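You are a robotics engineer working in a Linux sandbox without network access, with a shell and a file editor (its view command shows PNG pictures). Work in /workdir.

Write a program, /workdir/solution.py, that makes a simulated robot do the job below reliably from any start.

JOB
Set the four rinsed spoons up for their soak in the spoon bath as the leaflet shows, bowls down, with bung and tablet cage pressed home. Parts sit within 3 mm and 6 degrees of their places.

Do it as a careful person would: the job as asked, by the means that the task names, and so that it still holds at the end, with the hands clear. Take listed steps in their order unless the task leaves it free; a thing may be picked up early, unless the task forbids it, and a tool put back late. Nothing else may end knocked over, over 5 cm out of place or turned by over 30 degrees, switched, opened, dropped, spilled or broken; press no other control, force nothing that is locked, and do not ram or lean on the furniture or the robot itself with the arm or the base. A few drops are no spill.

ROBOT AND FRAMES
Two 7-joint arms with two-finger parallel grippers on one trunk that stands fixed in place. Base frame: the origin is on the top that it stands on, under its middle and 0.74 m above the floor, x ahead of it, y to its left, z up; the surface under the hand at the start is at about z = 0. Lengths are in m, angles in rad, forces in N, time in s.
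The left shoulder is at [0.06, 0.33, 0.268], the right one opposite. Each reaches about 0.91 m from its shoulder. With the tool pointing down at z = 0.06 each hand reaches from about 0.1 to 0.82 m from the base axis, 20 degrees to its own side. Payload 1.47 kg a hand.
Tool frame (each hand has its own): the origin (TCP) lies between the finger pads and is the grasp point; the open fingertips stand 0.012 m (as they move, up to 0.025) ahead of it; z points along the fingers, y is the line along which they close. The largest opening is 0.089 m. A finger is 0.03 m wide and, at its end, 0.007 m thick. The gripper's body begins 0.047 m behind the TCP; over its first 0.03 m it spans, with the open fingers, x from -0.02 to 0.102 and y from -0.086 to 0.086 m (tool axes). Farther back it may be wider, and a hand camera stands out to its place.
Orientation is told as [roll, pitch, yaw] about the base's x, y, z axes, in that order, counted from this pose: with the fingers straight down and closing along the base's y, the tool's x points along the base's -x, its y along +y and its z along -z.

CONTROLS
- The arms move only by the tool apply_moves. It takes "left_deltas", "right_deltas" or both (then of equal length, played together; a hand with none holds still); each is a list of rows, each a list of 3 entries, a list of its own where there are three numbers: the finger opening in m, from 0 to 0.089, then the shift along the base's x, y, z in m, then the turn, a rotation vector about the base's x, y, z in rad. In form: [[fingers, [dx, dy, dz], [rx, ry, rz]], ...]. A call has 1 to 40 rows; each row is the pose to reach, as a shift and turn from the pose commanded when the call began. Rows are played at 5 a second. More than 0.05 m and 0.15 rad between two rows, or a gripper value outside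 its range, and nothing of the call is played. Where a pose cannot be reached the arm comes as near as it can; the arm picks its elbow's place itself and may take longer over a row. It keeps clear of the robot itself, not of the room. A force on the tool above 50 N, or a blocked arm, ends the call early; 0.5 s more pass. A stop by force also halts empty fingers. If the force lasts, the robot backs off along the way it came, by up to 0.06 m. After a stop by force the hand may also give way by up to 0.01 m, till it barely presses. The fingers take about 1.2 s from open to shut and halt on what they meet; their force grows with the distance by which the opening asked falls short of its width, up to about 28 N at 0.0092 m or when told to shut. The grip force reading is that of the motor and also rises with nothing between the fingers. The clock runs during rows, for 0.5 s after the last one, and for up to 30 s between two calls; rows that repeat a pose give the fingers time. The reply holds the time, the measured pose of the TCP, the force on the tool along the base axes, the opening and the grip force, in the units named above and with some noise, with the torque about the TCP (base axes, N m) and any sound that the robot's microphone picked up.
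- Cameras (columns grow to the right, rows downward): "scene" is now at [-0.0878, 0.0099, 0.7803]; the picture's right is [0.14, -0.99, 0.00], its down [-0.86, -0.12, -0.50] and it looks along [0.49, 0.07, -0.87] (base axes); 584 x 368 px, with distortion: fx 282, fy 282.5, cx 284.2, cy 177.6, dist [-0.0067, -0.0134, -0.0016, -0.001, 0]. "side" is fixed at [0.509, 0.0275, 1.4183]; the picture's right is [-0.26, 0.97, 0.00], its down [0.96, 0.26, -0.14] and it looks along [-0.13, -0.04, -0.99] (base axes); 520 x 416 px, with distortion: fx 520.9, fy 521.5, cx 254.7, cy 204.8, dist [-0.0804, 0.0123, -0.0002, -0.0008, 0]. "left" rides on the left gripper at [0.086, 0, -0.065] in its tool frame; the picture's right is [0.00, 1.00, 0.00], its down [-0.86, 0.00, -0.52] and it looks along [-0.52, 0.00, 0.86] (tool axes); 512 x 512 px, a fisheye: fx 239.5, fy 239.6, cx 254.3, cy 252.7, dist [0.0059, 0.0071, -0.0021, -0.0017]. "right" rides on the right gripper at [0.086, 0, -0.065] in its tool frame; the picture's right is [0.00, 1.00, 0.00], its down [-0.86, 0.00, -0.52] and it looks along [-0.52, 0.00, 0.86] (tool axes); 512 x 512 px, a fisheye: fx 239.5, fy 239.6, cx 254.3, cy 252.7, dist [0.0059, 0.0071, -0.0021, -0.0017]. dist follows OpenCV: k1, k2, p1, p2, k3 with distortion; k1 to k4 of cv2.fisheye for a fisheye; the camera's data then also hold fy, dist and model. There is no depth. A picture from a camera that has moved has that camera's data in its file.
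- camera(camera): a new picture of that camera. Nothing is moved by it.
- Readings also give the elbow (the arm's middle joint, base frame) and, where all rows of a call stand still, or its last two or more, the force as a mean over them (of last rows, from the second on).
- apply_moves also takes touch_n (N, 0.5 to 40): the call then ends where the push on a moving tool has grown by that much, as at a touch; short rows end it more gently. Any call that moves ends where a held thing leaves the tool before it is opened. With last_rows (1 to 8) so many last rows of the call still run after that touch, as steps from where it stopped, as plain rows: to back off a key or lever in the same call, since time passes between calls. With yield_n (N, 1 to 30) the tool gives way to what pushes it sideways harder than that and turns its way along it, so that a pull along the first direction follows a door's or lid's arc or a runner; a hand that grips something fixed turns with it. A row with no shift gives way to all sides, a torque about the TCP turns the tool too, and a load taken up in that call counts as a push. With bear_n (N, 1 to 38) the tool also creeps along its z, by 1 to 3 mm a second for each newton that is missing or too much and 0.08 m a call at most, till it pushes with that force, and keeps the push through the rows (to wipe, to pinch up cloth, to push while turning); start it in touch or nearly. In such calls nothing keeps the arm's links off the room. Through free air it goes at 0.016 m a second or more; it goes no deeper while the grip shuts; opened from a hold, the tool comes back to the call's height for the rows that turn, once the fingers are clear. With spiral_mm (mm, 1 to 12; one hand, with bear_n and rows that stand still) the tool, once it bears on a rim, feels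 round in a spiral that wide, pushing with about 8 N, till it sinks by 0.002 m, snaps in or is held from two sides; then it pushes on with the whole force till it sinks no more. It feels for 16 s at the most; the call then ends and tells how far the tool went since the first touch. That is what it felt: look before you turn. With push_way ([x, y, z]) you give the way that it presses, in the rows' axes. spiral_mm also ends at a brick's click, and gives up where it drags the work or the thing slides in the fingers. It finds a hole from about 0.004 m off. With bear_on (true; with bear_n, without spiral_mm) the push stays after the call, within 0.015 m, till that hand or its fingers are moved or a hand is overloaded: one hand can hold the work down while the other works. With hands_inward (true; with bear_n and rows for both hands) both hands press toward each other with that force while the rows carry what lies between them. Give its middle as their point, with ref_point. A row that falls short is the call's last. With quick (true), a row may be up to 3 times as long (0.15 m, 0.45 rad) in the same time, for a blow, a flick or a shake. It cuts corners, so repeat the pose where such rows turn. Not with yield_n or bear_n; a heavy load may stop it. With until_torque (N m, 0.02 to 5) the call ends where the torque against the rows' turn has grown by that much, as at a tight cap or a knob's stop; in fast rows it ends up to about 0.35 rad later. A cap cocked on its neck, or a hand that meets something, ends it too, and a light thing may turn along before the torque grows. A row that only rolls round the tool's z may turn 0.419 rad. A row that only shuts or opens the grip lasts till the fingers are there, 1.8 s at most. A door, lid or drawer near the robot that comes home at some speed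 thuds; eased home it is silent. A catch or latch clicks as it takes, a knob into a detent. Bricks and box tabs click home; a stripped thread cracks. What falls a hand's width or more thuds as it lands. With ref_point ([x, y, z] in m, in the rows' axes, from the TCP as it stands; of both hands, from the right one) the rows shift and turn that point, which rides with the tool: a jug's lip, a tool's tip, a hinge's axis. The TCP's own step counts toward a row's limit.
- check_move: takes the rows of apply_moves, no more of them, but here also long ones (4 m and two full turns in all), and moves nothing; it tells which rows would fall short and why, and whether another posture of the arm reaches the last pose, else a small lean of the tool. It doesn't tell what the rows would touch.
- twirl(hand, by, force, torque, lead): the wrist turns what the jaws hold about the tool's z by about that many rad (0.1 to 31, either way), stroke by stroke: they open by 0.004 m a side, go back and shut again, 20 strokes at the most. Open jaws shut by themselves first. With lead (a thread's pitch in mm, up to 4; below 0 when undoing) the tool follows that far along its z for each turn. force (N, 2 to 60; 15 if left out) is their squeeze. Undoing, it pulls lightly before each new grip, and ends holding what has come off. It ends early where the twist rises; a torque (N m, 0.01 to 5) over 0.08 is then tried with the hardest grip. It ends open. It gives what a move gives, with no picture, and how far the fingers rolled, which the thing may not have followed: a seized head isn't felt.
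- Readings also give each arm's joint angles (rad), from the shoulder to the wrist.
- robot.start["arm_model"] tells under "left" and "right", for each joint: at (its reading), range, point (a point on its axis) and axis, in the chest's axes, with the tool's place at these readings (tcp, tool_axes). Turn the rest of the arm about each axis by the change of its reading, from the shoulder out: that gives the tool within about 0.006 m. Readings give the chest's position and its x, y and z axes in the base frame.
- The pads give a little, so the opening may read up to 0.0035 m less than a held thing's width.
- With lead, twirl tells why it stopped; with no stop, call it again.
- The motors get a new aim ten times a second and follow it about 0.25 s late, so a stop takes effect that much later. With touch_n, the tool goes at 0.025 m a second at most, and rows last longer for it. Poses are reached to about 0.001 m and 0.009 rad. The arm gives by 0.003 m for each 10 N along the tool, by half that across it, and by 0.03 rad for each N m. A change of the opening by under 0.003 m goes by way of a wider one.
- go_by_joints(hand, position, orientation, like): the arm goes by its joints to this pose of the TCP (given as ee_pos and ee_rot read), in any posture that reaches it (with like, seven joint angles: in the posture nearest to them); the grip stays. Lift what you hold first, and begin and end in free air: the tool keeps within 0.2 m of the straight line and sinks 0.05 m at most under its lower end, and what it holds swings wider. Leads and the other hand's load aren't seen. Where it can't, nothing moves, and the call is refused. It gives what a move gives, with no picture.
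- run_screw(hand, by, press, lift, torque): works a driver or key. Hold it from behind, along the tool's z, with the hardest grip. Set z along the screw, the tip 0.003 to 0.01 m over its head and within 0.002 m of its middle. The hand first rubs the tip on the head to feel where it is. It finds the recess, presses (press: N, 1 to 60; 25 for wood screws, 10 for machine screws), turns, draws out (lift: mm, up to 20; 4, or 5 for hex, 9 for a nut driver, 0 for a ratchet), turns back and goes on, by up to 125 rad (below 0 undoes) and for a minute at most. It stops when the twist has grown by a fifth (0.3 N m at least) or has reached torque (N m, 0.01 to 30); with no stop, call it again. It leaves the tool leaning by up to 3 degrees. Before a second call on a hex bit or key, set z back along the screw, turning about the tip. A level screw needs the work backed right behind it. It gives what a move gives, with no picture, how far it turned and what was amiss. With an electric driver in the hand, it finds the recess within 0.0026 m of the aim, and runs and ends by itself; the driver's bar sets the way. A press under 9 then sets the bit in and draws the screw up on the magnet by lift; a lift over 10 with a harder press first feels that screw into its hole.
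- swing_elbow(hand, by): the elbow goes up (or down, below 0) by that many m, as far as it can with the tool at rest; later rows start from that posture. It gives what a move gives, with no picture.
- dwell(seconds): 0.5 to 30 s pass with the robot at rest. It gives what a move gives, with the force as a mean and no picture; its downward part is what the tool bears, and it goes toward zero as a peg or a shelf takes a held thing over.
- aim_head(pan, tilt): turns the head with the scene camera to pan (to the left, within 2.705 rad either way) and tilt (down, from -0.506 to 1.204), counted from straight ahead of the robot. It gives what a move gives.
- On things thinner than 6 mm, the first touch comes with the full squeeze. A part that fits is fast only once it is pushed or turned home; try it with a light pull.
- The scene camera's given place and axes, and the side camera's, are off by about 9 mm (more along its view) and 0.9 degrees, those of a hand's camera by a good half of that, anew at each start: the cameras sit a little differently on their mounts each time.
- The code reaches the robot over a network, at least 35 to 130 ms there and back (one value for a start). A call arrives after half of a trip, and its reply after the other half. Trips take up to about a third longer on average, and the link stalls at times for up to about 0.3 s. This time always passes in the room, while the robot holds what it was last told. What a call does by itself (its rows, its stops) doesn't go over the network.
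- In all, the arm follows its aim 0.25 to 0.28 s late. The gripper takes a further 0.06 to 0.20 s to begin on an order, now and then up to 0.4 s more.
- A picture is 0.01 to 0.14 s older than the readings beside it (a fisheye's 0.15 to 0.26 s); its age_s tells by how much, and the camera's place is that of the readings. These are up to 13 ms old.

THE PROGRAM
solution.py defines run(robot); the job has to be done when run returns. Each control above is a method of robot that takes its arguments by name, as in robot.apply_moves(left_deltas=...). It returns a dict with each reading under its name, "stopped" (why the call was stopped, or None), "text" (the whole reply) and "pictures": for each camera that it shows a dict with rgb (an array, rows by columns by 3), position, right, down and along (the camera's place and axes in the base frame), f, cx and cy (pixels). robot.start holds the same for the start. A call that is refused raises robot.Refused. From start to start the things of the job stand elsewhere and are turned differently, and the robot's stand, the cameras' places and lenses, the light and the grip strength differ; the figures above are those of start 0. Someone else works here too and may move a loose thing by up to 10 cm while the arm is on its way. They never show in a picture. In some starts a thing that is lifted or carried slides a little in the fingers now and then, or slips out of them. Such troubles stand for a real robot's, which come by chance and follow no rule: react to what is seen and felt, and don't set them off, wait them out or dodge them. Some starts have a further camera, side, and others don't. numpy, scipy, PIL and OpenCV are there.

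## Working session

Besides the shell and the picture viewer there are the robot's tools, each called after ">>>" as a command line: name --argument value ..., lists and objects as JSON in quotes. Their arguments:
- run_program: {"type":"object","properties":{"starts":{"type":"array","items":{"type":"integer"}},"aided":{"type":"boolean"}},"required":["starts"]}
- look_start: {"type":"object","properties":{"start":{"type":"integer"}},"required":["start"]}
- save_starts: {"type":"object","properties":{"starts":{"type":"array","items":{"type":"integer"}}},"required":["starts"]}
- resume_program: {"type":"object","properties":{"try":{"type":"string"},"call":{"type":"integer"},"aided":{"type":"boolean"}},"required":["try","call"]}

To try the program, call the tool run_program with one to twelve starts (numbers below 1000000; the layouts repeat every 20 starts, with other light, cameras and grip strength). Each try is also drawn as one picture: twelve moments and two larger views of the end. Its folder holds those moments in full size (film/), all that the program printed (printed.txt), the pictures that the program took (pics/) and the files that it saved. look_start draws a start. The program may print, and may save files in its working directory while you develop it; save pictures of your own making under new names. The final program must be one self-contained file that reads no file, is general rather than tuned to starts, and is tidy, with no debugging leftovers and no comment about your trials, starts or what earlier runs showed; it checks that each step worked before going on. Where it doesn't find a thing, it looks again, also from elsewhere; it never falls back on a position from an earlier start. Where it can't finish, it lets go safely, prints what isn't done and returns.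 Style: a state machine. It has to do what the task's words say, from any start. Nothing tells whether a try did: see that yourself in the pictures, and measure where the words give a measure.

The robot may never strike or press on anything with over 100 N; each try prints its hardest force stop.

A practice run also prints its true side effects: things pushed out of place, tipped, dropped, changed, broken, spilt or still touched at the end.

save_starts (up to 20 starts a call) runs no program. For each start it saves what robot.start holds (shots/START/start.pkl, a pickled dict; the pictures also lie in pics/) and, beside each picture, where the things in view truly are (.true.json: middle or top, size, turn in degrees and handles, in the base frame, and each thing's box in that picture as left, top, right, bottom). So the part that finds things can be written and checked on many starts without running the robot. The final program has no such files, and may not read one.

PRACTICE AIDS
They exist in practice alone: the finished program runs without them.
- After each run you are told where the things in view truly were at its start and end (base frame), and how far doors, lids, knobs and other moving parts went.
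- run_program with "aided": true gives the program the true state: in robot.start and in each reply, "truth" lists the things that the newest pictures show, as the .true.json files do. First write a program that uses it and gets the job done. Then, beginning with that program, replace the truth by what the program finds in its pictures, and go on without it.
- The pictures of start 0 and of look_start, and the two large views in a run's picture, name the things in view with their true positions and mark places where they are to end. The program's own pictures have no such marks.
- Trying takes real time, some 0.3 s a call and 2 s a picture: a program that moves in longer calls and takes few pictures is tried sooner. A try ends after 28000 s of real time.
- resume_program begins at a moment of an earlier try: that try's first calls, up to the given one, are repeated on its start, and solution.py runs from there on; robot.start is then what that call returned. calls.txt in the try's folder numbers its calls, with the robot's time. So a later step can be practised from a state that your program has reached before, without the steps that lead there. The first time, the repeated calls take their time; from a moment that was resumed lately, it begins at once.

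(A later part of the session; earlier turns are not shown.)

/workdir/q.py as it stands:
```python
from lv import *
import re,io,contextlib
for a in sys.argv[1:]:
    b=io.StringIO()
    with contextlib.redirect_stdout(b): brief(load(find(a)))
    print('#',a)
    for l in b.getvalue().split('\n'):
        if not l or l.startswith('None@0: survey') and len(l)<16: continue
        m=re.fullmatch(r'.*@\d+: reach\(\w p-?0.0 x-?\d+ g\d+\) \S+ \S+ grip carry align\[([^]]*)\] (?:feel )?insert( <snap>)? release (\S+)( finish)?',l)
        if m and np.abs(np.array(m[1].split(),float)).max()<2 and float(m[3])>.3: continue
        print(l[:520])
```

>>> run_program --starts '[31,32,33,36,38,40,41,42,46,48,49,55]'

```text
start 31: the program ran to its end; ended at 826 s after 635 calls; force stops 1, the hardest at 50 N; side effects: none; picture: runs/022_start31/film.png
truly, at the start (base frame, m): spoon bath middle [0.235, 0.072, 0.026], turned 84.0 degrees; sterilising tablet middle [0.411, 0.4, 0.007], turned -164.0 degrees; blue comb middle [0.334, 0.23, 0.021], turned 0.0 degrees; white comb middle [0.334, 0.275, 0.021], turned 0.0 degrees; steel weight bar middle [0.241, 0.339, 0.019], turned 11.0 degrees; white dosing spoon middle [0.334, -0.157, 0.034], turned 0.0 degrees; brown dosing spoon middle [0.334, -0.267, 0.034], turned 0.0 degrees; brown dosing spoon middle [0.334, -0.102, 0.034], turned 0.0 degrees; red dosing spoon middle [0.334, -0.212, 0.034], turned 0.0 degrees; drain bung middle [0.503, 0.05, 0.008], turned -57.0 degrees; tablet cage middle [0.43, 0.101, 0.009], turned -90.0 degrees; spoon soak leaflet middle [0.678, 0.05, 0.133], turned -90.0 degrees; handle board middle [0.449, 0.485, 0.089], turned 0.0 degrees; green bottle cap middle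 [0.286, 0.43, 0.008], turned 90.0 degrees; yellow bottle cap middle [0.214, 0.43, 0.008], turned 90.0 degrees
truly, at the end (base frame, m): spoon bath middle [0.236, 0.072, 0.026], turned 84.0 degrees; sterilising tablet middle [0.248, 0.023, 0.013], turned -170.0 degrees; blue comb middle [0.203, 0.075, 0.023], turned -96.0 degrees; white comb middle [0.302, 0.066, 0.023], turned -95.0 degrees; steel weight bar middle [0.253, 0.071, 0.05], turned 84.0 degrees; white dosing spoon middle [0.23, 0.002, 0.036], turned 174.0 degrees; brown dosing spoon middle [0.24, 0.096, 0.036], turned 175.0 degrees; brown dosing spoon middle [0.236, 0.049, 0.036], turned 175.0 degrees; red dosing spoon middle [0.244, 0.142, 0.036], turned 175.0 degrees; drain bung middle [0.232, 0.123, 0.015], turned -85.0 degrees; tablet cage middle [0.247, 0.023, 0.015], turned -96.0 degrees; handle board middle [0.449, 0.485, 0.089], turned 0.0 degrees; green bottle cap middle [0.286, 0.5, 0.008], turned 90.0 degrees; green bottle cap middle [0.286, 0.43, 0.008], turned 90.0 degrees; short divider middle [0.449, 0.525, 0.037], turned 0.0 degrees; yellow bottle cap middle [0.286, 0.57, 0.008], turned 90.0 degrees
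truly, parts that move: red gift box lid turns from 90 (shut) to 0 (open) degrees: -0 at the start, -0 to -0 on the way, -0 at the end; red gift box back wall turns from 90 (shut) to 0 (open) degrees: -0 at the start, -0 to -0 on the way, -0 at the end; red gift box left lid wing turns from 90 (shut) to 0 (open) degrees: 0 at the start, 0 to 0 on the way, 0 at the end; red gift box lid flap turns from 90 (shut) to 0 (open) degrees: 0 at the start, 0 to 0 on the way, 0 at the end; red gift box left back ear turns from 90 (shut) to 0 (open) degrees: 0 at the start, 0 to 0 on the way, 0 at the end; red gift box left side turns from 90 (shut) to 0 (open) degrees: 0 at the start, 0 to 0 on the way, 0 at the end; red gift box left front ear turns from 90 (shut) to 0 (open) degrees: -0 at the start, -0 to -0 on the way, -0 at the end
Done: all parts are in the bath.

start 32: the program ran to its end; ended at 777 s after 597 calls; force stops 0; side effects: none; picture: runs/022_start32/film.png
truly, at the start (base frame, m): spoon bath middle [0.34, 0.01, 0.026], turned 8.0 degrees; sterilising tablet middle [0.475, 0.206, 0.007], turned 86.0 degrees; blue comb middle [0.334, 0.18, 0.021], turned 0.0 degrees; white comb middle [0.334, 0.225, 0.021], turned 0.0 degrees; steel weight bar middle [0.334, 0.27, 0.023], turned 0.0 degrees; white dosing spoon middle [0.334, -0.208, 0.034], turned 0.0 degrees; brown dosing spoon middle [0.334, -0.318, 0.034], turned 0.0 degrees; brown dosing spoon middle [0.334, -0.152, 0.034], turned 0.0 degrees; red dosing spoon middle [0.334, -0.263, 0.034], turned 0.0 degrees; drain bung middle [0.525, 0.138, 0.008], turned -152.0 degrees; tablet cage middle [0.538, 0.288, 0.009], turned -107.0 degrees; spoon soak leaflet middle [0.674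, 0.018, 0.133], turned -90.0 degrees; handle board middle [0.449, 0.435, 0.089], turned 0.0 degrees; green bottle cap middle [0.286, 0.38, 0.008], turned 90.0 degrees; yellow bottle cap middle [0.214, 0.38, 0.008], turned 90.0 degrees
truly, at the end (base frame, m): spoon bath middle [0.34, 0.01, 0.026], turned 8.0 degrees; sterilising tablet middle [0.294, -0.012, 0.013], turned 116.0 degrees; blue comb middle [0.334, 0.044, 0.023], turned 8.0 degrees; white comb middle [0.349, -0.056, 0.023], turned 8.0 degrees; steel weight bar middle [0.342, -0.006, 0.05], turned 8.0 degrees; white dosing spoon middle [0.27, -0.001, 0.036], turned 98.0 degrees; brown dosing spoon middle [0.363, 0.012, 0.036], turned 98.0 degrees; brown dosing spoon middle [0.317, 0.005, 0.036], turned 98.0 degrees; red dosing spoon middle [0.409, 0.019, 0.036], turned 98.0 degrees; drain bung middle [0.388, 0.026, 0.015], turned -166.0 degrees; tablet cage middle [0.294, -0.012, 0.015], turned -174.0 degrees; handle board middle [0.449, 0.435, 0.089], turned 0.0 degrees; yellow bottle cap middle [0.286, 0.52, 0.008], turned 90.0 degrees; green bottle cap middle [0.286, 0.45, 0.008], turned 90.0 degrees; short divider middle [0.449, 0.515, 0.037], turned 0.0 degrees; short divider middle [0.449, 0.475, 0.037], turned 0.0 degrees
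truly, parts that move: red gift box left lid wing turns from 90 (shut) to 0 (open) degrees: 0 at the start, 0 to 0 on the way, 0 at the end; red gift box lid turns from 90 (shut) to 0 (open) degrees: -0 at the start, -0 to -0 on the way, -0 at the end; red gift box left back ear turns from 90 (shut) to 0 (open) degrees: 0 at the start, 0 to 0 on the way, 0 at the end; red gift box back wall turns from 90 (shut) to 0 (open) degrees: -0 at the start, -0 to -0 on the way, -0 at the end; red gift box lid flap turns from 90 (shut) to 0 (open) degrees: 0 at the start, 0 to 0 on the way, 0 at the end; red gift box left side turns from 90 (shut) to 0 (open) degrees: 0 at the start, 0 to 0 on the way, 0 at the end
Done: all parts are in the bath.

start 33: the program ran to its end; ended at 3050 s after 2019 calls; force stops 0; side effects: none; picture: runs/022_start33/film.png
truly, at the start (base frame, m): spoon bath middle [0.283, 0.012, 0.026], turned -88.0 degrees; sterilising tablet middle [0.46, 0.022, 0.007], turned -177.0 degrees; blue comb middle [0.364, 0.149, 0.017], turned 4.0 degrees; white comb middle [0.284, 0.225, 0.021], turned 0.0 degrees; steel weight bar middle [0.284, 0.27, 0.023], turned 0.0 degrees; white dosing spoon middle [0.284, -0.207, 0.034], turned 0.0 degrees; brown dosing spoon middle [0.284, -0.317, 0.034], turned 0.0 degrees; brown dosing spoon middle [0.284, -0.152, 0.034], turned 0.0 degrees; red dosing spoon middle [0.284, -0.262, 0.034], turned 0.0 degrees; drain bung middle [0.478, -0.229, 0.008], turned -97.0 degrees; tablet cage middle [0.461, 0.078, 0.009], turned 91.0 degrees; spoon soak leaflet middle [0.612, 0.124, 0.133], turned -87.0 degrees; handle board middle [0.399, 0.435, 0.089], turned 0.0 degrees; red gift box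 left lid wing middle [0.27, -0.455, 0.002], turned to 0.0 degrees (shut 90.0, open 0.0); short divider middle [0.399, 0.475, 0.037], turned 0.0 degrees; green bottle cap middle [0.236, 0.38, 0.008], turned 90.0 degrees
truly, at the end (base frame, m): spoon bath middle [0.281, 0.011, 0.026], turned -87.0 degrees; sterilising tablet middle [0.263, 0.059, 0.013], turned -75.0 degrees; blue comb middle [0.314, 0.012, 0.023], turned 93.0 degrees; white comb middle [0.214, 0.007, 0.023], turned -87.0 degrees; steel weight bar middle [0.265, 0.01, 0.05], turned 93.0 degrees; white dosing spoon middle [0.277, 0.079, 0.036], turned 2.0 degrees; brown dosing spoon middle [0.282, -0.012, 0.036], turned 2.0 degrees; brown dosing spoon middle [0.279, 0.034, 0.036], turned 2.0 degrees; red dosing spoon middle [0.282, -0.059, 0.036], turned 2.0 degrees; drain bung middle [0.292, -0.039, 0.015], turned -27.0 degrees; tablet cage middle [0.263, 0.058, 0.015], turned 91.0 degrees; handle board middle [0.399, 0.435, 0.089], turned 0.0 degrees; short divider middle [0.399, 0.515, 0.037], turned 0.0 degrees; short divider middle [0.399, 0.475, 0.037], turned 0.0 degrees; yellow bottle cap middle [0.236, 0.52, 0.008], turned 90.0 degrees; gift box leaflet middle [0.513, -0.59, 0.133], turned -90.0 degrees
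truly, parts that move: red gift box left lid wing turns from 90 (shut) to 0 (open) degrees: 0 at the start, 0 to 0 on the way, 0 at the end; red gift box lid turns from 90 (shut) to 0 (open) degrees: -0 at the start, -0 to -0 on the way, -0 at the end; red gift box lid flap turns from 90 (shut) to 0 (open) degrees: 0 at the start, 0 to 0 on the way, 0 at the end; red gift box left back ear turns from 90 (shut) to 0 (open) degrees: 0 at the start, 0 to 0 on the way, 0 at the end; red gift box left side turns from 90 (shut) to 0 (open) degrees: 0 at the start, 0 to 0 on the way, 0 at the end
Done: all parts are in the bath.

start 36: the program ran to its end; ended at 1804 s after 1428 calls; force stops 0; side effects: none; picture: runs/022_start36/film.png
truly, at the start (base frame, m): spoon bath middle [0.261, 0.025, 0.026], turned -174.0 degrees; sterilising tablet middle [0.458, 0.056, 0.007], turned 63.0 degrees; blue comb middle [0.294, 0.18, 0.021], turned 0.0 degrees; white comb middle [0.284, 0.225, 0.021], turned 0.0 degrees; steel weight bar middle [0.228, 0.312, 0.019], turned 0.0 degrees; white dosing spoon middle [0.284, -0.207, 0.034], turned 0.0 degrees; brown dosing spoon middle [0.284, -0.317, 0.034], turned 0.0 degrees; brown dosing spoon middle [0.284, -0.152, 0.034], turned 0.0 degrees; red dosing spoon middle [0.284, -0.262, 0.034], turned 0.0 degrees; drain bung middle [0.478, -0.081, 0.008], turned -71.0 degrees; tablet cage middle [0.488, 0.34, 0.009], turned -118.0 degrees; spoon soak leaflet middle [0.608, -0.022, 0.133], turned -90.0 degrees; handle board middle [0.399, 0.435, 0.089], turned 0.0 degrees; short divider middle [0.399, 0.475, 0.037], turned 0.0 degrees; green bottle cap middle [0.236, 0.38, 0.008], turned 90.0 degrees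; short divider middle [0.399, 0.515, 0.037], turned 0.0 degrees
truly, at the end (base frame, m): spoon bath middle [0.262, 0.027, 0.026], turned -174.0 degrees; sterilising tablet middle [0.309, 0.047, 0.013], turned 46.0 degrees; blue comb middle [0.266, -0.006, 0.023], turned 6.0 degrees; white comb middle [0.256, 0.093, 0.023], turned 6.0 degrees; steel weight bar middle [0.433, 0.056, 0.019], turned -94.0 degrees; white dosing spoon middle [0.332, 0.036, 0.036], turned -85.0 degrees; brown dosing spoon middle [0.24, 0.027, 0.036], turned -84.0 degrees; brown dosing spoon middle [0.286, 0.031, 0.036], turned -84.0 degrees; red dosing spoon middle [0.191, 0.022, 0.036], turned -84.0 degrees; drain bung middle [0.213, 0.013, 0.015], turned -64.0 degrees; tablet cage middle [0.308, 0.048, 0.015], turned -175.0 degrees; handle board middle [0.399, 0.435, 0.089], turned 0.0 degrees; short divider middle [0.399, 0.515, 0.037], turned 0.0 degrees; short divider middle [0.399, 0.475, 0.037], turned 0.0 degrees; yellow bottle cap middle [0.236, 0.52, 0.008], turned 90.0 degrees; gift box leaflet middle [0.513, -0.59, 0.133], turned -90.0 degrees
truly, parts that move: red gift box left lid wing turns from 90 (shut) to 0 (open) degrees: 0 at the start, 0 to 0 on the way, 0 at the end; red gift box lid turns from 90 (shut) to 0 (open) degrees: -0 at the start, -0 to -0 on the way, -0 at the end; red gift box lid flap turns from 90 (shut) to 0 (open) degrees: 0 at the start, 0 to 0 on the way, 0 at the end; red gift box left back ear turns from 90 (shut) to 0 (open) degrees: 0 at the start, 0 to 0 on the way, 0 at the end; red gift box left side turns from 90 (shut) to 0 (open) degrees: 0 at the start, 0 to 0 on the way, 0 at the end
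Stopped: the weight bar would not go into its place.
Not in place: weight bar.

start 38: the program ran to its end; ended at 2322 s after 1802 calls; force stops 0; side effects: none; picture: runs/022_start38/film.png
truly, at the start (base frame, m): spoon bath middle [0.22, 0.006, 0.026], turned 98.0 degrees; sterilising tablet middle [0.413, -0.056, 0.007], turned 113.0 degrees; blue comb middle [0.284, 0.18, 0.021], turned 0.0 degrees; white comb middle [0.284, 0.225, 0.021], turned 0.0 degrees; steel weight bar middle [0.353, 0.303, 0.019], turned -21.0 degrees; white dosing spoon middle [0.284, -0.207, 0.034], turned 0.0 degrees; brown dosing spoon middle [0.284, -0.317, 0.034], turned 0.0 degrees; brown dosing spoon middle [0.284, -0.152, 0.034], turned 0.0 degrees; red dosing spoon middle [0.284, -0.262, 0.034], turned 0.0 degrees; drain bung middle [0.456, -0.265, 0.008], turned 17.0 degrees; tablet cage middle [0.428, 0.14, 0.009], turned 1.0 degrees; spoon soak leaflet middle [0.602, 0.058, 0.133], turned -94.0 degrees; handle board middle [0.399, 0.435, 0.089], turned 0.0 degrees; short divider middle [0.399, 0.475, 0.037], turned 0.0 degrees; green bottle cap middle [0.236, 0.38, 0.008], turned 90.0 degrees; short divider middle [0.399, 0.515, 0.037], turned 0.0 degrees
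truly, at the end (base frame, m): spoon bath middle [0.221, 0.006, 0.026], turned 98.0 degrees; sterilising tablet middle [0.244, -0.039, 0.013], turned 53.0 degrees; blue comb middle [0.188, 0.001, 0.023], turned -82.0 degrees; white comb middle [0.287, 0.015, 0.023], turned -82.0 degrees; steel weight bar middle [0.237, 0.009, 0.05], turned 98.0 degrees; white dosing spoon middle [0.232, -0.063, 0.036], turned -172.0 degrees; brown dosing spoon middle [0.221, 0.029, 0.036], turned -172.0 degrees; brown dosing spoon middle [0.227, -0.019, 0.036], turned -172.0 degrees; red dosing spoon middle [0.213, 0.076, 0.036], turned -172.0 degrees; drain bung middle [0.206, 0.054, 0.015], turned 63.0 degrees; tablet cage middle [0.244, -0.039, 0.015], turned -82.0 degrees; handle board middle [0.399, 0.435, 0.089], turned 0.0 degrees; short divider middle [0.399, 0.515, 0.037], turned 0.0 degrees; short divider middle [0.399, 0.475, 0.037], turned 0.0 degrees; yellow bottle cap middle [0.236, 0.52, 0.008], turned 90.0 degrees; green bottle cap middle [0.236, 0.45, 0.008], turned 90.0 degrees
truly, parts that move: red gift box left lid wing turns from 90 (shut) to 0 (open) degrees: 0 at the start, 0 to 0 on the way, 0 at the end; red gift box lid turns from 90 (shut) to 0 (open) degrees: -0 at the start, -0 to -0 on the way, -0 at the end; red gift box lid flap turns from 90 (shut) to 0 (open) degrees: 0 at the start, 0 to 0 on the way, 0 at the end; red gift box left back ear turns from 90 (shut) to 0 (open) degrees: 0 at the start, 0 to 0 on the way, 0 at the end; red gift box left side turns from 90 (shut) to 0 (open) degrees: 0 at the start, 0 to 0 on the way, 0 at the end
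Done: all parts are in the bath.

start 40: the program ran to its end; ended at 1134 s after 869 calls; force stops 0; side effects: none; picture: runs/022_start40/film.png
truly, at the start (base frame, m): spoon bath middle [0.282, 0.022, 0.026], turned -107.0 degrees; sterilising tablet middle [0.466, -0.031, 0.007], turned -120.0 degrees; blue comb middle [0.334, 0.18, 0.021], turned 0.0 degrees; white comb middle [0.334, 0.225, 0.021], turned 0.0 degrees; steel weight bar middle [0.367, 0.308, 0.019], turned -15.0 degrees; white dosing spoon middle [0.334, -0.207, 0.034], turned 0.0 degrees; brown dosing spoon middle [0.334, -0.317, 0.034], turned 0.0 degrees; brown dosing spoon middle [0.334, -0.152, 0.034], turned 0.0 degrees; red dosing spoon middle [0.334, -0.262, 0.034], turned 0.0 degrees; drain bung middle [0.515, -0.161, 0.008], turned 136.0 degrees; tablet cage middle [0.591, 0.338, 0.009], turned 83.0 degrees; handle board middle [0.449, 0.435, 0.089], turned 0.0 degrees; green bottle cap middle [0.286, 0.38, 0.008], turned 90.0 degrees; spoon soak leaflet middle [0.669, 0.04, 0.133], turned -93.0 degrees; short divider middle [0.449, 0.475, 0.037], turned 0.0 degrees; yellow bottle cap middle [0.214, 0.38, 0.008], turned 90.0 degrees
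truly, at the end (base frame, m): spoon bath middle [0.281, 0.022, 0.026], turned -107.0 degrees; sterilising tablet middle [0.279, 0.072, 0.013], turned 178.0 degrees; blue comb middle [0.313, 0.013, 0.023], turned -107.0 degrees; white comb middle [0.218, 0.043, 0.023], turned -107.0 degrees; steel weight bar middle [0.265, 0.027, 0.05], turned 73.0 degrees; white dosing spoon middle [0.3, 0.09, 0.036], turned -17.0 degrees; brown dosing spoon middle [0.273, 0.002, 0.036], turned -17.0 degrees; brown dosing spoon middle [0.287, 0.045, 0.036], turned -16.0 degrees; red dosing spoon middle [0.259, -0.045, 0.036], turned -17.0 degrees; drain bung middle [0.275, -0.028, 0.015], turned 96.0 degrees; tablet cage middle [0.28, 0.073, 0.015], turned 74.0 degrees; handle board middle [0.449, 0.435, 0.089], turned 0.0 degrees; yellow bottle cap middle [0.286, 0.52, 0.008], turned 90.0 degrees; green bottle cap middle [0.286, 0.45, 0.008], turned 90.0 degrees; short divider middle [0.449, 0.515, 0.037], turned 0.0 degrees; short divider middle [0.449, 0.475, 0.037], turned 0.0 degrees
truly, parts that move: red gift box left lid wing turns from 90 (shut) to 0 (open) degrees: 0 at the start, 0 to 0 on the way, 0 at the end; red gift box lid turns from 90 (shut) to 0 (open) degrees: -0 at the start, -0 to -0 on the way, -0 at the end; red gift box left back ear turns from 90 (shut) to 0 (open) degrees: 0 at the start, 0 to 0 on the way, 0 at the end; red gift box back wall turns from 90 (shut) to 0 (open) degrees: -0 at the start, -0 to -0 on the way, -0 at the end; red gift box lid flap turns from 90 (shut) to 0 (open) degrees: 0 at the start, 0 to 0 on the way, 0 at the end; red gift box left side turns from 90 (shut) to 0 (open) degrees: 0 at the start, 0 to 0 on the way, 0 at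 the end
Done: all parts are in the bath.

start 41: the program ran to its end; ended at 698 s after 549 calls; force stops 0; side effects: none; picture: runs/022_start41/film.png
truly, at the start (base frame, m): spoon bath middle [0.221, -0.045, 0.026], turned 9.0 degrees; sterilising tablet middle [0.486, 0.14, 0.007], turned -98.0 degrees; blue comb middle [0.334, 0.13, 0.021], turned 0.0 degrees; white comb middle [0.334, 0.175, 0.021], turned 0.0 degrees; steel weight bar middle [0.31, 0.255, 0.019], turned 5.0 degrees; white dosing spoon middle [0.334, -0.257, 0.034], turned 0.0 degrees; brown dosing spoon middle [0.334, -0.367, 0.034], turned 0.0 degrees; brown dosing spoon middle [0.334, -0.202, 0.034], turned 0.0 degrees; red dosing spoon middle [0.334, -0.312, 0.034], turned 0.0 degrees; drain bung middle [0.465, -0.32, 0.008], turned 30.0 degrees; tablet cage middle [0.486, -0.081, 0.009], turned -166.0 degrees; spoon soak leaflet middle [0.666, -0.047, 0.133], turned -90.0 degrees; handle board middle [0.449, 0.385, 0.089], turned 0.0 degrees; red gift box left lid wing middle [0.32, -0.505, 0.002], turned to 0.0 degrees (shut 90.0, open 0.0); green bottle cap middle [0.286, 0.33, 0.008], turned 90.0 degrees; red gift box left back ear middle [0.228, -0.494, 0.002], turned to 0.0 degrees (shut 90.0, open 0.0)
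truly, at the end (base frame, m): spoon bath middle [0.222, -0.047, 0.026], turned 8.0 degrees; sterilising tablet middle [0.177, -0.069, 0.013], turned -135.0 degrees; blue comb middle [0.217, -0.013, 0.023], turned 8.0 degrees; white comb middle [0.232, -0.112, 0.023], turned 8.0 degrees; steel weight bar middle [0.223, -0.063, 0.05], turned 8.0 degrees; white dosing spoon middle [0.154, -0.058, 0.036], turned 99.0 degrees; brown dosing spoon middle [0.245, -0.044, 0.036], turned 99.0 degrees; brown dosing spoon middle [0.199, -0.051, 0.036], turned 98.0 degrees; red dosing spoon middle [0.291, -0.038, 0.036], turned 98.0 degrees; drain bung middle [0.27, -0.03, 0.015], turned 37.0 degrees; tablet cage middle [0.177, -0.069, 0.015], turned 9.0 degrees; handle board middle [0.449, 0.385, 0.089], turned 0.0 degrees; yellow bottle cap middle [0.286, 0.47, 0.008], turned 90.0 degrees; short divider middle [0.449, 0.465, 0.037], turned 0.0 degrees; red gift box left lid wing middle [0.32, -0.505, 0.002], turned to 0.0 degrees (shut 90.0, open 0.0); wooden bottle carrier middle [0.354, 0.62, 0.031], turned -90.0 degrees
truly, parts that move: red gift box left lid wing turns from 90 (shut) to 0 (open) degrees: 0 at the start, 0 to 0 on the way, 0 at the end; red gift box left back ear turns from 90 (shut) to 0 (open) degrees: 0 at the start, 0 to 0 on the way, 0 at the end; red gift box lid turns from 90 (shut) to 0 (open) degrees: -0 at the start, -0 to -0 on the way, -0 at the end; red gift box back wall turns from 90 (shut) to 0 (open) degrees: -0 at the start, -0 to -0 on the way, -0 at the end; red gift box lid flap turns from 90 (shut) to 0 (open) degrees: 0 at the start, 0 to 0 on the way, 0 at the end; red gift box left side turns from 90 (shut) to 0 (open) degrees: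 0 at the start, 0 to 0 on the way, 0 at the end
Done: all parts are in the bath.

start 42: the program ran to its end; ended at 710 s after 602 calls; force stops 0; side effects: none; picture: runs/022_start42/film.png
truly, at the start (base frame, m): spoon bath middle [0.233, 0.065, 0.026], turned 94.0 degrees; sterilising tablet middle [0.47, 0.386, 0.007], turned -79.0 degrees; blue comb middle [0.361, 0.206, 0.017], turned 4.0 degrees; white comb middle [0.334, 0.275, 0.021], turned 0.0 degrees; steel weight bar middle [0.334, 0.32, 0.023], turned 0.0 degrees; white dosing spoon middle [0.334, -0.158, 0.034], turned 0.0 degrees; brown dosing spoon middle [0.334, -0.268, 0.034], turned 0.0 degrees; brown dosing spoon middle [0.334, -0.102, 0.034], turned 0.0 degrees; red dosing spoon middle [0.334, -0.213, 0.034], turned 0.0 degrees; drain bung middle [0.489, -0.08, 0.008], turned 4.0 degrees; tablet cage middle [0.368, 0.422, 0.009], turned 168.0 degrees; handle board middle [0.449, 0.485, 0.089], turned 0.0 degrees; green bottle cap middle [0.286, 0.43, 0.008], turned 90.0 degrees; short divider middle [0.449, 0.525, 0.037], turned 0.0 degrees; green bottle cap middle [0.286, 0.5, 0.008], turned 90.0 degrees; yellow bottle cap middle [0.214, 0.43, 0.008], turned 90.0 degrees
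truly, at the end (base frame, m): spoon bath middle [0.235, 0.067, 0.026], turned 94.0 degrees; sterilising tablet middle [0.254, 0.021, 0.013], turned -62.0 degrees; blue comb middle [0.201, 0.065, 0.023], turned -85.0 degrees; white comb middle [0.301, 0.072, 0.023], turned -86.0 degrees; steel weight bar middle [0.253, 0.063, 0.058], turned -86.0 degrees; white dosing spoon middle [0.241, -0.001, 0.036], turned -176.0 degrees; brown dosing spoon middle [0.234, 0.091, 0.036], turned -175.0 degrees; brown dosing spoon middle [0.237, 0.044, 0.036], turned -176.0 degrees; red dosing spoon middle [0.23, 0.137, 0.036], turned -176.0 degrees; drain bung middle [0.222, 0.117, 0.015], turned -171.0 degrees; tablet cage middle [0.254, 0.021, 0.015], turned 94.0 degrees; handle board middle [0.449, 0.485, 0.089], turned 0.0 degrees; green bottle cap middle [0.286, 0.5, 0.008], turned 90.0 degrees; yellow bottle cap middle [0.286, 0.57, 0.008], turned 90.0 degrees; green bottle cap middle [0.286, 0.43, 0.008], turned 90.0 degrees; short divider middle [0.449, 0.525, 0.037], turned 0.0 degrees
truly, parts that move: red gift box lid turns from 90 (shut) to 0 (open) degrees: -0 at the start, -0 to -0 on the way, -0 at the end; red gift box back wall turns from 90 (shut) to 0 (open) degrees: -0 at the start, -0 to -0 on the way, -0 at the end; red gift box left lid wing turns from 90 (shut) to 0 (open) degrees: 0 at the start, 0 to 0 on the way, 0 at the end; red gift box lid flap turns from 90 (shut) to 0 (open) degrees: 0 at the start, 0 to 0 on the way, 0 at the end; red gift box left back ear turns from 90 (shut) to 0 (open) degrees: 0 at the start, 0 to 0 on the way, 0 at the end; red gift box left side turns from 90 (shut) to 0 (open) degrees: 0 at the start, 0 to 0 on the way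, 0 at the end; red gift box left front ear turns from 90 (shut) to 0 (open) degrees: -0 at the start, -0 to -0 on the way, -0 at the end
Done: all parts are in the bath.

start 46: the program ran to its end; ended at 689 s after 581 calls; force stops 0; side effects: none; picture: runs/022_start46/film.png
truly, at the start (base frame, m): spoon bath middle [0.218, 0.032, 0.026], turned 104.0 degrees; sterilising tablet middle [0.411, -0.054, 0.007], turned -41.0 degrees; blue comb middle [0.284, 0.18, 0.021], turned 0.0 degrees; white comb middle [0.284, 0.225, 0.021], turned 0.0 degrees; steel weight bar middle [0.285, 0.318, 0.019], turned 13.0 degrees; white dosing spoon middle [0.284, -0.208, 0.034], turned 0.0 degrees; brown dosing spoon middle [0.284, -0.318, 0.034], turned 0.0 degrees; brown dosing spoon middle [0.284, -0.152, 0.034], turned 0.0 degrees; red dosing spoon middle [0.284, -0.263, 0.034], turned 0.0 degrees; drain bung middle [0.466, -0.338, 0.008], turned -68.0 degrees; tablet cage middle [0.479, 0.32, 0.009], turned -35.0 degrees; handle board middle [0.399, 0.435, 0.089], turned 0.0 degrees; short divider middle [0.399, 0.475, 0.037], turned 0.0 degrees; short divider middle [0.399, 0.515, 0.037], turned 0.0 degrees; spoon soak leaflet middle [0.606, -0.094, 0.133], turned -92.0 degrees; green bottle cap middle [0.236, 0.38, 0.008], turned 90.0 degrees
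truly, at the end (base frame, m): spoon bath middle [0.218, 0.032, 0.026], turned 105.0 degrees; sterilising tablet middle [0.245, -0.011, 0.013], turned -49.0 degrees; blue comb middle [0.186, 0.023, 0.023], turned -75.0 degrees; white comb middle [0.282, 0.048, 0.023], turned -75.0 degrees; steel weight bar middle [0.235, 0.032, 0.058], turned -76.0 degrees; white dosing spoon middle [0.237, -0.037, 0.036], turned -166.0 degrees; brown dosing spoon middle [0.213, 0.054, 0.036], turned -166.0 degrees; brown dosing spoon middle [0.226, 0.009, 0.036], turned -166.0 degrees; red dosing spoon middle [0.202, 0.099, 0.036], turned -165.0 degrees; drain bung middle [0.197, 0.078, 0.015], turned -77.0 degrees; tablet cage middle [0.245, -0.011, 0.015], turned -74.0 degrees; handle board middle [0.399, 0.435, 0.089], turned 0.0 degrees; short divider middle [0.399, 0.515, 0.037], turned 0.0 degrees; short divider middle [0.399, 0.475, 0.037], turned 0.0 degrees; yellow bottle cap middle [0.236, 0.52, 0.008], turned 90.0 degrees; gift box leaflet middle [0.513, -0.59, 0.133], turned -90.0 degrees
truly, parts that move: red gift box left lid wing turns from 90 (shut) to 0 (open) degrees: 0 at the start, 0 to 0 on the way, 0 at the end; red gift box lid turns from 90 (shut) to 0 (open) degrees: -0 at the start, -0 to -0 on the way, -0 at the end; red gift box lid flap turns from 90 (shut) to 0 (open) degrees: 0 at the start, 0 to 0 on the way, 0 at the end; red gift box left back ear turns from 90 (shut) to 0 (open) degrees: 0 at the start, 0 to 0 on the way, 0 at the end; red gift box left side turns from 90 (shut) to 0 (open) degrees: 0 at the start, 0 to 0 on the way, 0 at the end
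Done: all parts are in the bath.

start 48: the program ran to its end; ended at 615 s after 473 calls; force stops 0; side effects: none; picture: runs/022_start48/film.png
truly, at the start (base frame, m): spoon bath middle [0.22, 0.014, 0.026], turned -71.0 degrees; sterilising tablet middle [0.397, -0.059, 0.007], turned -157.0 degrees; blue comb middle [0.284, 0.18, 0.021], turned 0.0 degrees; white comb middle [0.284, 0.225, 0.021], turned 0.0 degrees; steel weight bar middle [0.309, 0.3, 0.019], turned 5.0 degrees; white dosing spoon middle [0.284, -0.207, 0.034], turned 0.0 degrees; brown dosing spoon middle [0.284, -0.317, 0.034], turned 0.0 degrees; brown dosing spoon middle [0.284, -0.152, 0.034], turned 0.0 degrees; red dosing spoon middle [0.284, -0.262, 0.034], turned 0.0 degrees; drain bung middle [0.413, -0.143, 0.008], turned -105.0 degrees; tablet cage middle [0.542, 0.313, 0.009], turned 167.0 degrees; spoon soak leaflet middle [0.621, -0.031, 0.133], turned -91.0 degrees; handle board middle [0.399, 0.435, 0.089], turned 0.0 degrees; short divider middle [0.399, 0.475, 0.037], turned 0.0 degrees; green bottle cap middle [0.236, 0.38, 0.008], turned 90.0 degrees; short divider middle [0.399, 0.515, 0.037], turned 0.0 degrees
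truly, at the end (base frame, m): spoon bath middle [0.22, 0.013, 0.026], turned -71.0 degrees; sterilising tablet middle [0.19, 0.053, 0.013], turned -161.0 degrees; blue comb middle [0.252, 0.024, 0.023], turned -71.0 degrees; white comb middle [0.157, -0.007, 0.023], turned -72.0 degrees; steel weight bar middle [0.204, 0.008, 0.05], turned -71.0 degrees; white dosing spoon middle [0.198, 0.08, 0.036], turned 19.0 degrees; brown dosing spoon middle [0.226, -0.009, 0.036], turned 18.0 degrees; brown dosing spoon middle [0.212, 0.035, 0.036], turned 18.0 degrees; red dosing spoon middle [0.241, -0.054, 0.036], turned 19.0 degrees; drain bung middle [0.244, -0.032, 0.015], turned -19.0 degrees; tablet cage middle [0.189, 0.053, 0.015], turned 111.0 degrees; handle board middle [0.399, 0.435, 0.089], turned 0.0 degrees; short divider middle [0.399, 0.515, 0.037], turned 0.0 degrees; short divider middle [0.399, 0.475, 0.037], turned 0.0 degrees; yellow bottle cap middle [0.236, 0.52, 0.008], turned 90.0 degrees; gift box leaflet middle [0.513, -0.59, 0.133], turned -90.0 degrees
truly, parts that move: red gift box left lid wing turns from 90 (shut) to 0 (open) degrees: 0 at the start, 0 to 0 on the way, 0 at the end; red gift box lid turns from 90 (shut) to 0 (open) degrees: -0 at the start, -0 to -0 on the way, -0 at the end; red gift box lid flap turns from 90 (shut) to 0 (open) degrees: 0 at the start, 0 to 0 on the way, 0 at the end; red gift box left back ear turns from 90 (shut) to 0 (open) degrees: 0 at the start, 0 to 0 on the way, 0 at the end; red gift box left side turns from 90 (shut) to 0 (open) degrees: 0 at the start, 0 to 0 on the way, 0 at the end
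Done: all parts are in the bath.

start 49: the program ran to its end; ended at 677 s after 543 calls; force stops 0; side effects: none; picture: runs/022_start49/film.png
truly, at the start (base frame, m): spoon bath middle [0.252, 0.026, 0.026], turned -97.0 degrees; sterilising tablet middle [0.469, 0.019, 0.007], turned -79.0 degrees; blue comb middle [0.284, 0.18, 0.021], turned 0.0 degrees; white comb middle [0.284, 0.225, 0.021], turned 0.0 degrees; steel weight bar middle [0.287, 0.315, 0.019], turned 14.0 degrees; white dosing spoon middle [0.284, -0.207, 0.034], turned 0.0 degrees; brown dosing spoon middle [0.284, -0.317, 0.034], turned 0.0 degrees; brown dosing spoon middle [0.284, -0.152, 0.034], turned 0.0 degrees; red dosing spoon middle [0.284, -0.262, 0.034], turned 0.0 degrees; drain bung middle [0.406, -0.037, 0.008], turned 128.0 degrees; tablet cage middle [0.429, 0.22, 0.009], turned 6.0 degrees; spoon soak leaflet middle [0.611, 0.113, 0.133], turned -91.0 degrees; handle board middle [0.399, 0.435, 0.089], turned 0.0 degrees; short divider middle [0.399, 0.475, 0.037], turned 0.0 degrees; green bottle cap middle [0.236, 0.38, 0.008], turned 90.0 degrees; short divider middle [0.399, 0.515, 0.037], turned 0.0 degrees
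truly, at the end (base frame, m): spoon bath middle [0.19, 0.006, 0.026], turned -99.0 degrees; sterilising tablet middle [0.182, 0.055, 0.013], turned -179.0 degrees; blue comb middle [0.223, 0.001, 0.023], turned -99.0 degrees; white comb middle [0.124, 0.017, 0.023], turned 81.0 degrees; steel weight bar middle [0.173, 0.009, 0.05], turned -99.0 degrees; white dosing spoon middle [0.2, 0.076, 0.036], turned -9.0 degrees; brown dosing spoon middle [0.185, -0.017, 0.036], turned -9.0 degrees; brown dosing spoon middle [0.192, 0.029, 0.036], turned -9.0 degrees; red dosing spoon middle [0.178, -0.063, 0.036], turned -9.0 degrees; drain bung middle [0.19, -0.045, 0.015], turned -173.0 degrees; tablet cage middle [0.182, 0.056, 0.015], turned 83.0 degrees; handle board middle [0.399, 0.435, 0.089], turned 0.0 degrees; short divider middle [0.399, 0.515, 0.037], turned 0.0 degrees; short divider middle [0.399, 0.475, 0.037], turned 0.0 degrees; yellow bottle cap middle [0.236, 0.52, 0.008], turned 90.0 degrees; gift box leaflet middle [0.513, -0.59, 0.133], turned -90.0 degrees
truly, parts that move: red gift box left lid wing turns from 90 (shut) to 0 (open) degrees: 0 at the start, 0 to 0 on the way, 0 at the end; red gift box lid turns from 90 (shut) to 0 (open) degrees: -0 at the start, -0 to -0 on the way, -0 at the end; red gift box lid flap turns from 90 (shut) to 0 (open) degrees: 0 at the start, 0 to 0 on the way, 0 at the end; red gift box left back ear turns from 90 (shut) to 0 (open) degrees: 0 at the start, 0 to 0 on the way, 0 at the end; red gift box left side turns from 90 (shut) to 0 (open) degrees: 0 at the start, 0 to 0 on the way, 0 at the end
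Done: all parts are in the bath.

start 55: the program ran to its end; ended at 761 s after 610 calls; force stops 0; side effects: none; picture: runs/022_start55/film.png
truly, at the start (base frame, m): spoon bath middle [0.317, -0.034, 0.026], turned -17.0 degrees; sterilising tablet middle [0.48, 0.109, 0.007], turned 81.0 degrees; blue comb middle [0.334, 0.13, 0.021], turned 0.0 degrees; white comb middle [0.334, 0.175, 0.021], turned 0.0 degrees; steel weight bar middle [0.334, 0.22, 0.023], turned 0.0 degrees; white dosing spoon middle [0.334, -0.257, 0.034], turned 0.0 degrees; brown dosing spoon middle [0.334, -0.367, 0.034], turned 0.0 degrees; brown dosing spoon middle [0.334, -0.202, 0.034], turned 0.0 degrees; red dosing spoon middle [0.334, -0.312, 0.034], turned 0.0 degrees; drain bung middle [0.383, -0.433, 0.008], turned 58.0 degrees; tablet cage middle [0.495, -0.027, 0.009], turned 11.0 degrees; spoon soak leaflet middle [0.665, -0.043, 0.133], turned -93.0 degrees; handle board middle [0.449, 0.385, 0.089], turned 0.0 degrees; red gift box left lid wing middle [0.32, -0.505, 0.002], turned to 0.0 degrees (shut 90.0, open 0.0); green bottle cap middle [0.286, 0.33, 0.008], turned 90.0 degrees; red gift box left back ear middle [0.228, -0.494, 0.002], turned to 0.0 degrees (shut 90.0, open 0.0)
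truly, at the end (base frame, m): spoon bath middle [0.316, -0.034, 0.026], turned -17.0 degrees; sterilising tablet middle [0.265, -0.037, 0.013], turned 132.0 degrees; blue comb middle [0.325, -0.002, 0.023], turned -17.0 degrees; white comb middle [0.296, -0.097, 0.023], turned -17.0 degrees; steel weight bar middle [0.31, -0.05, 0.05], turned -17.0 degrees; white dosing spoon middle [0.249, -0.015, 0.036], turned 73.0 degrees; brown dosing spoon middle [0.338, -0.042, 0.036], turned 73.0 degrees; brown dosing spoon middle [0.293, -0.029, 0.036], turned 73.0 degrees; red dosing spoon middle [0.382, -0.055, 0.036], turned 72.0 degrees; drain bung middle [0.367, -0.04, 0.015], turned 109.0 degrees; tablet cage middle [0.265, -0.036, 0.015], turned -13.0 degrees; handle board middle [0.449, 0.385, 0.089], turned 0.0 degrees; yellow bottle cap middle [0.286, 0.47, 0.008], turned 90.0 degrees; short divider middle [0.449, 0.465, 0.037], turned 0.0 degrees; red gift box left lid wing middle [0.32, -0.505, 0.002], turned to 0.0 degrees (shut 90.0, open 0.0); wooden bottle carrier middle [0.354, 0.62, 0.031], turned -90.0 degrees
truly, parts that move: red gift box left lid wing turns from 90 (shut) to 0 (open) degrees: 0 at the start, 0 to 0 on the way, 0 at the end; red gift box left back ear turns from 90 (shut) to 0 (open) degrees: 0 at the start, 0 to 0 on the way, 0 at the end; red gift box lid turns from 90 (shut) to 0 (open) degrees: -0 at the start, -0 to -0 on the way, -0 at the end; red gift box back wall turns from 90 (shut) to 0 (open) degrees: -0 at the start, -0 to -0 on the way, -0 at the end; red gift box lid flap turns from 90 (shut) to 0 (open) degrees: 0 at the start, 0 to 0 on the way, 0 at the end; red gift box left side turns from 90 (shut) to 0 (open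) degrees: 0 at the start, 0 to 0 on the way, 0 at the end
Done: all parts are in the bath.
```

```bash
cd /workdir; cp -r runs/022_* data/; ls runs/022_start42; python3 q.py 022_start{31,32,41,42,46,48,49,55,40} | cut -c1-420
```

```text
calls.txt
clutter.npz
film
film.png
log.json
pics
printed.txt
solution.py
# 022_start31
red spoon@379: reach(r p0.0 x12 g6) 0.76 0.75 grip carry align[-0.9 -0.   0.2] insert release 0.76 inspect 0.74 0.67 0.66 0.72
weight bar@427: reach(r p0.0 x0 g10) 0.53 0.57 grip withdraw find q0.60/t0 q0.86/t0 reach(r p0.0 x0 g7) refused503 reach(l p-0.2 x5 g5) 0.38 0.48 grip withdraw find q0.50/t0 q0.68/t0 reach(r p0.0 x0 g7) 0.49 0.50 grip carry align[-1.   0.5 -0.5] feel missed carry align[-7.2  0.1 -0. ] feel insert release 0.57 inspect 0.72 0.65 0.65 0.71 0.40 finish
# 022_start32
tablet cage@165: reach(l p0.0 x0 g22) 0.69 0.74 grip carry align[-1.7 -0.2  5.4] insert <snap> release 0.62
second brown spoon@334: reach(r p0.0 x12 g6) 0.71 0.70 grip carry align[-0.6  0.7  0.5] insert missed put_back dropped find q1.82/t0 q1.64/t0 inspect 0.71 0.71 reach(l p0.0 x12 g1) 0.71 0.69 grip put_back find q1.54/t0 q1.49/t0 reach(r p0.0 x12 g27) 0.78 0.76 grip carry align[ 0.  -0.6 -0.1] insert release 0.71
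red spoon@500: reach(r p0.0 x12 g6) 0.77 0.67 grip carry align[-0.7  0.5  0.2] insert release 0.76 inspect 0.72 0.71 0.77 0.78
weight bar@543: reach(l p0.0 x0 g14) 0.52 0.52 grip carry align[-0.2  0.1 -0.4] feel insert release 0.60 inspect 0.68 0.69 0.74 0.75 0.24 finish
# 022_start41
white spoon@280: reach(r p0.0 x12 g6) 0.52 0.52 grip carry align[ 3.  -0.8 -0.2] insert release 0.64
red spoon@379: reach(r p0.0 x12 g6) 0.72 0.70 grip carry align[ 1.2 -0.6 -0.8] insert release 0.73 inspect 0.67 0.56 0.64 0.78
weight bar@426: reach(l p0.0 x0 g16) 0.50 0.54 grip carry align[0.  0.2 0.1] feel insert missed carry align[-8.4 -0.1  0.3] feel insert release 0.57 inspect 0.66 0.54 0.59 0.73 0.23 reach(r p0.0 x0 g17) 0.47 0.41 grip carry align[13.2 -0.3  0.2] feel insert release 0.49 inspect 0.66 0.54 0.61 0.76 0.44 finish
# 022_start42
tablet@141: reach(l p0.0 x0 g22) 0.54 0.45 grip withdraw find q0.86/t0 q0.92/t0 reach(l p0.0 x0 g29) 0.59 0.64 grip carry align[-1.   0.5 -0.3] insert release 0.54
red spoon@485: reach(r p0.0 x12 g6) 0.75 0.75 grip carry align[-0.6 -0.3 -0.3] insert release 0.75 inspect 0.74 0.68 0.64 0.71
weight bar@544: reach(l p0.0 x0 g14) 0.51 0.48 grip carry align[ 1.5  0.7 -0.2] feel insert release 0.56 inspect 0.72 0.64 0.61 0.70 0.29 finish
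# 022_start46
bung@101: reach(r p-0.2 x-2 g10) 0.63 0.64 grip carry align[-0.  -0.1  0.1] insert <snap> release 0.43
tablet cage@165: reach(l p0.0 x0 g23) 0.72 0.41 grip withdraw find q1.16/t0 q1.12/t0 reach(l p0.0 x0 g20) 0.70 0.75 grip carry align[0.1 0.3 0. ] insert <snap> release 0.69
white spoon@329: reach(r p0.0 x12 g6) 0.47 0.50 grip carry align[ 2.8 -0.5 -0.4] insert release 0.61
red spoon@464: reach(r p0.0 x12 g6) 0.73 0.72 grip carry align[ 0.5 -0.8 -0.1] insert release 0.71 inspect 0.71 0.58 0.61 0.71
weight bar@523: reach(l p0.0 x0 g10) 0.44 0.45 grip carry align[ 0.   0.5 -0.3] feel insert release 0.54 inspect 0.70 0.57 0.56 0.69 0.22 finish
# 022_start48
red spoon@373: reach(r p0.0 x12 g6) 0.75 0.74 grip carry align[ 0.  -0.4 -0.8] insert release 0.73 inspect 0.68 0.58 0.65 0.80
weight bar@416: reach(l p0.0 x0 g10) 0.52 0.49 grip carry align[-1.2 -0.7 -0.2] feel insert release 0.53 inspect 0.67 0.55 0.60 0.77 0.43 finish
# 022_start49
None@0: survey survey
bung@151: reach(r p0.0 x0 g7) 0.58 0.61 grip carry align carry align[-0.3 -0.   0.2] insert <snap> release 0.47
white comb@293: reach(l p-0.2 x45 g3) 0.58 0.60 grip carry align[-0.5  1.4 -0.3] feel insert release 0.42
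red spoon@431: reach(r p0.0 x12 g6) 0.76 0.74 grip carry align[ 0.1 -0.7 -0.5] insert release 0.75 inspect 0.65 0.69 0.73 0.79
weight bar@477: reach(l p0.0 x0 g23) 0.48 0.47 grip carry align[ 0.1 -0.8 -0.6] feel missed carry align[ 0.5  0.2 -0.2] feel insert release 0.61 inspect 0.65 0.69 0.73 0.78 0.35 finish
# 022_start55
blue comb@200: reach(l p0.0 x0 g8) 0.70 0.72 grip carry align[ 0.   0.6 -0.1] feel missed carry align[ 0.4  0.8 -0.2] feel insert release 0.58
red spoon@391: reach(r p0.0 x12 g6) 0.75 0.74 grip carry align[-0.4  0.5 -0.2] insert release 0.71 inspect 0.71 0.65 0.74 0.75
weight bar@436: reach(l p0.0 x0 g14) 0.53 0.50 grip carry !453:stopped in row 6 (left ha put_back dropped find q0.75/t0 q1.08/t0 inspect 0.71 0.65 0.75 0.75 reach(l p0.0 x0 g14) 0.53 0.54 grip carry align[ 0.7  0.9 -0.2] feel missed carry align[ 5.8 -0.  -0.1] feel insert missed carry align[-6.7  0.1 -0.1] feel insert missed carry align[-5.4  0.  -0.1] feel insert missed carry align[9.4 0.1 0.1] feel insert release 0
# 022_start40
red spoon@373: reach(r p0.0 x12 g6) 0.75 0.74 grip carry align[-0.1 -0.2  0.1] insert release 0.73 inspect 0.69 0.64 0.71 0.79
weight bar@419: reach(l p0.0 x0 g14) 0.48 0.59 grip carry align[-0.2 -1.1 -0.5] feel insert missed carry align[ 8.3 -0.1 -0.2] feel insert missed carry align[-9.6  0.   0.2] feel missed carry align[-0.5 -0.1  0.2] feel insert release 0.52 reach(l p0.0 x0 g16) 0.53 0.49 grip carry align[-0.2 -1.4  2. ] feel insert release 0.41 inspect 0.66 0.60 0.66 0.77 0.16 reach(l p0.0 x0 g17) 0.49 0.45 grip carry align[-9.2 -1.2  
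red spoon@705: reach(r p-0.0 x12 g0) 0.72 0.68 grip put_back find q2.10/t0 q1.98/t0 reach(l p0.0 x12 g31) 0.75 0.71 grip carry align[ 0.5  0.1 -0.9] insert release 0.74 inspect 0.70 0.64 0.69 0.78
weight bar@819: reach(r p0.0 x0 g34) 0.47 0.53 grip carry align[-0.6  0.  -0.4] feel insert release 0.68 inspect 0.68 0.60 0.66 0.77 0.28 finish
```

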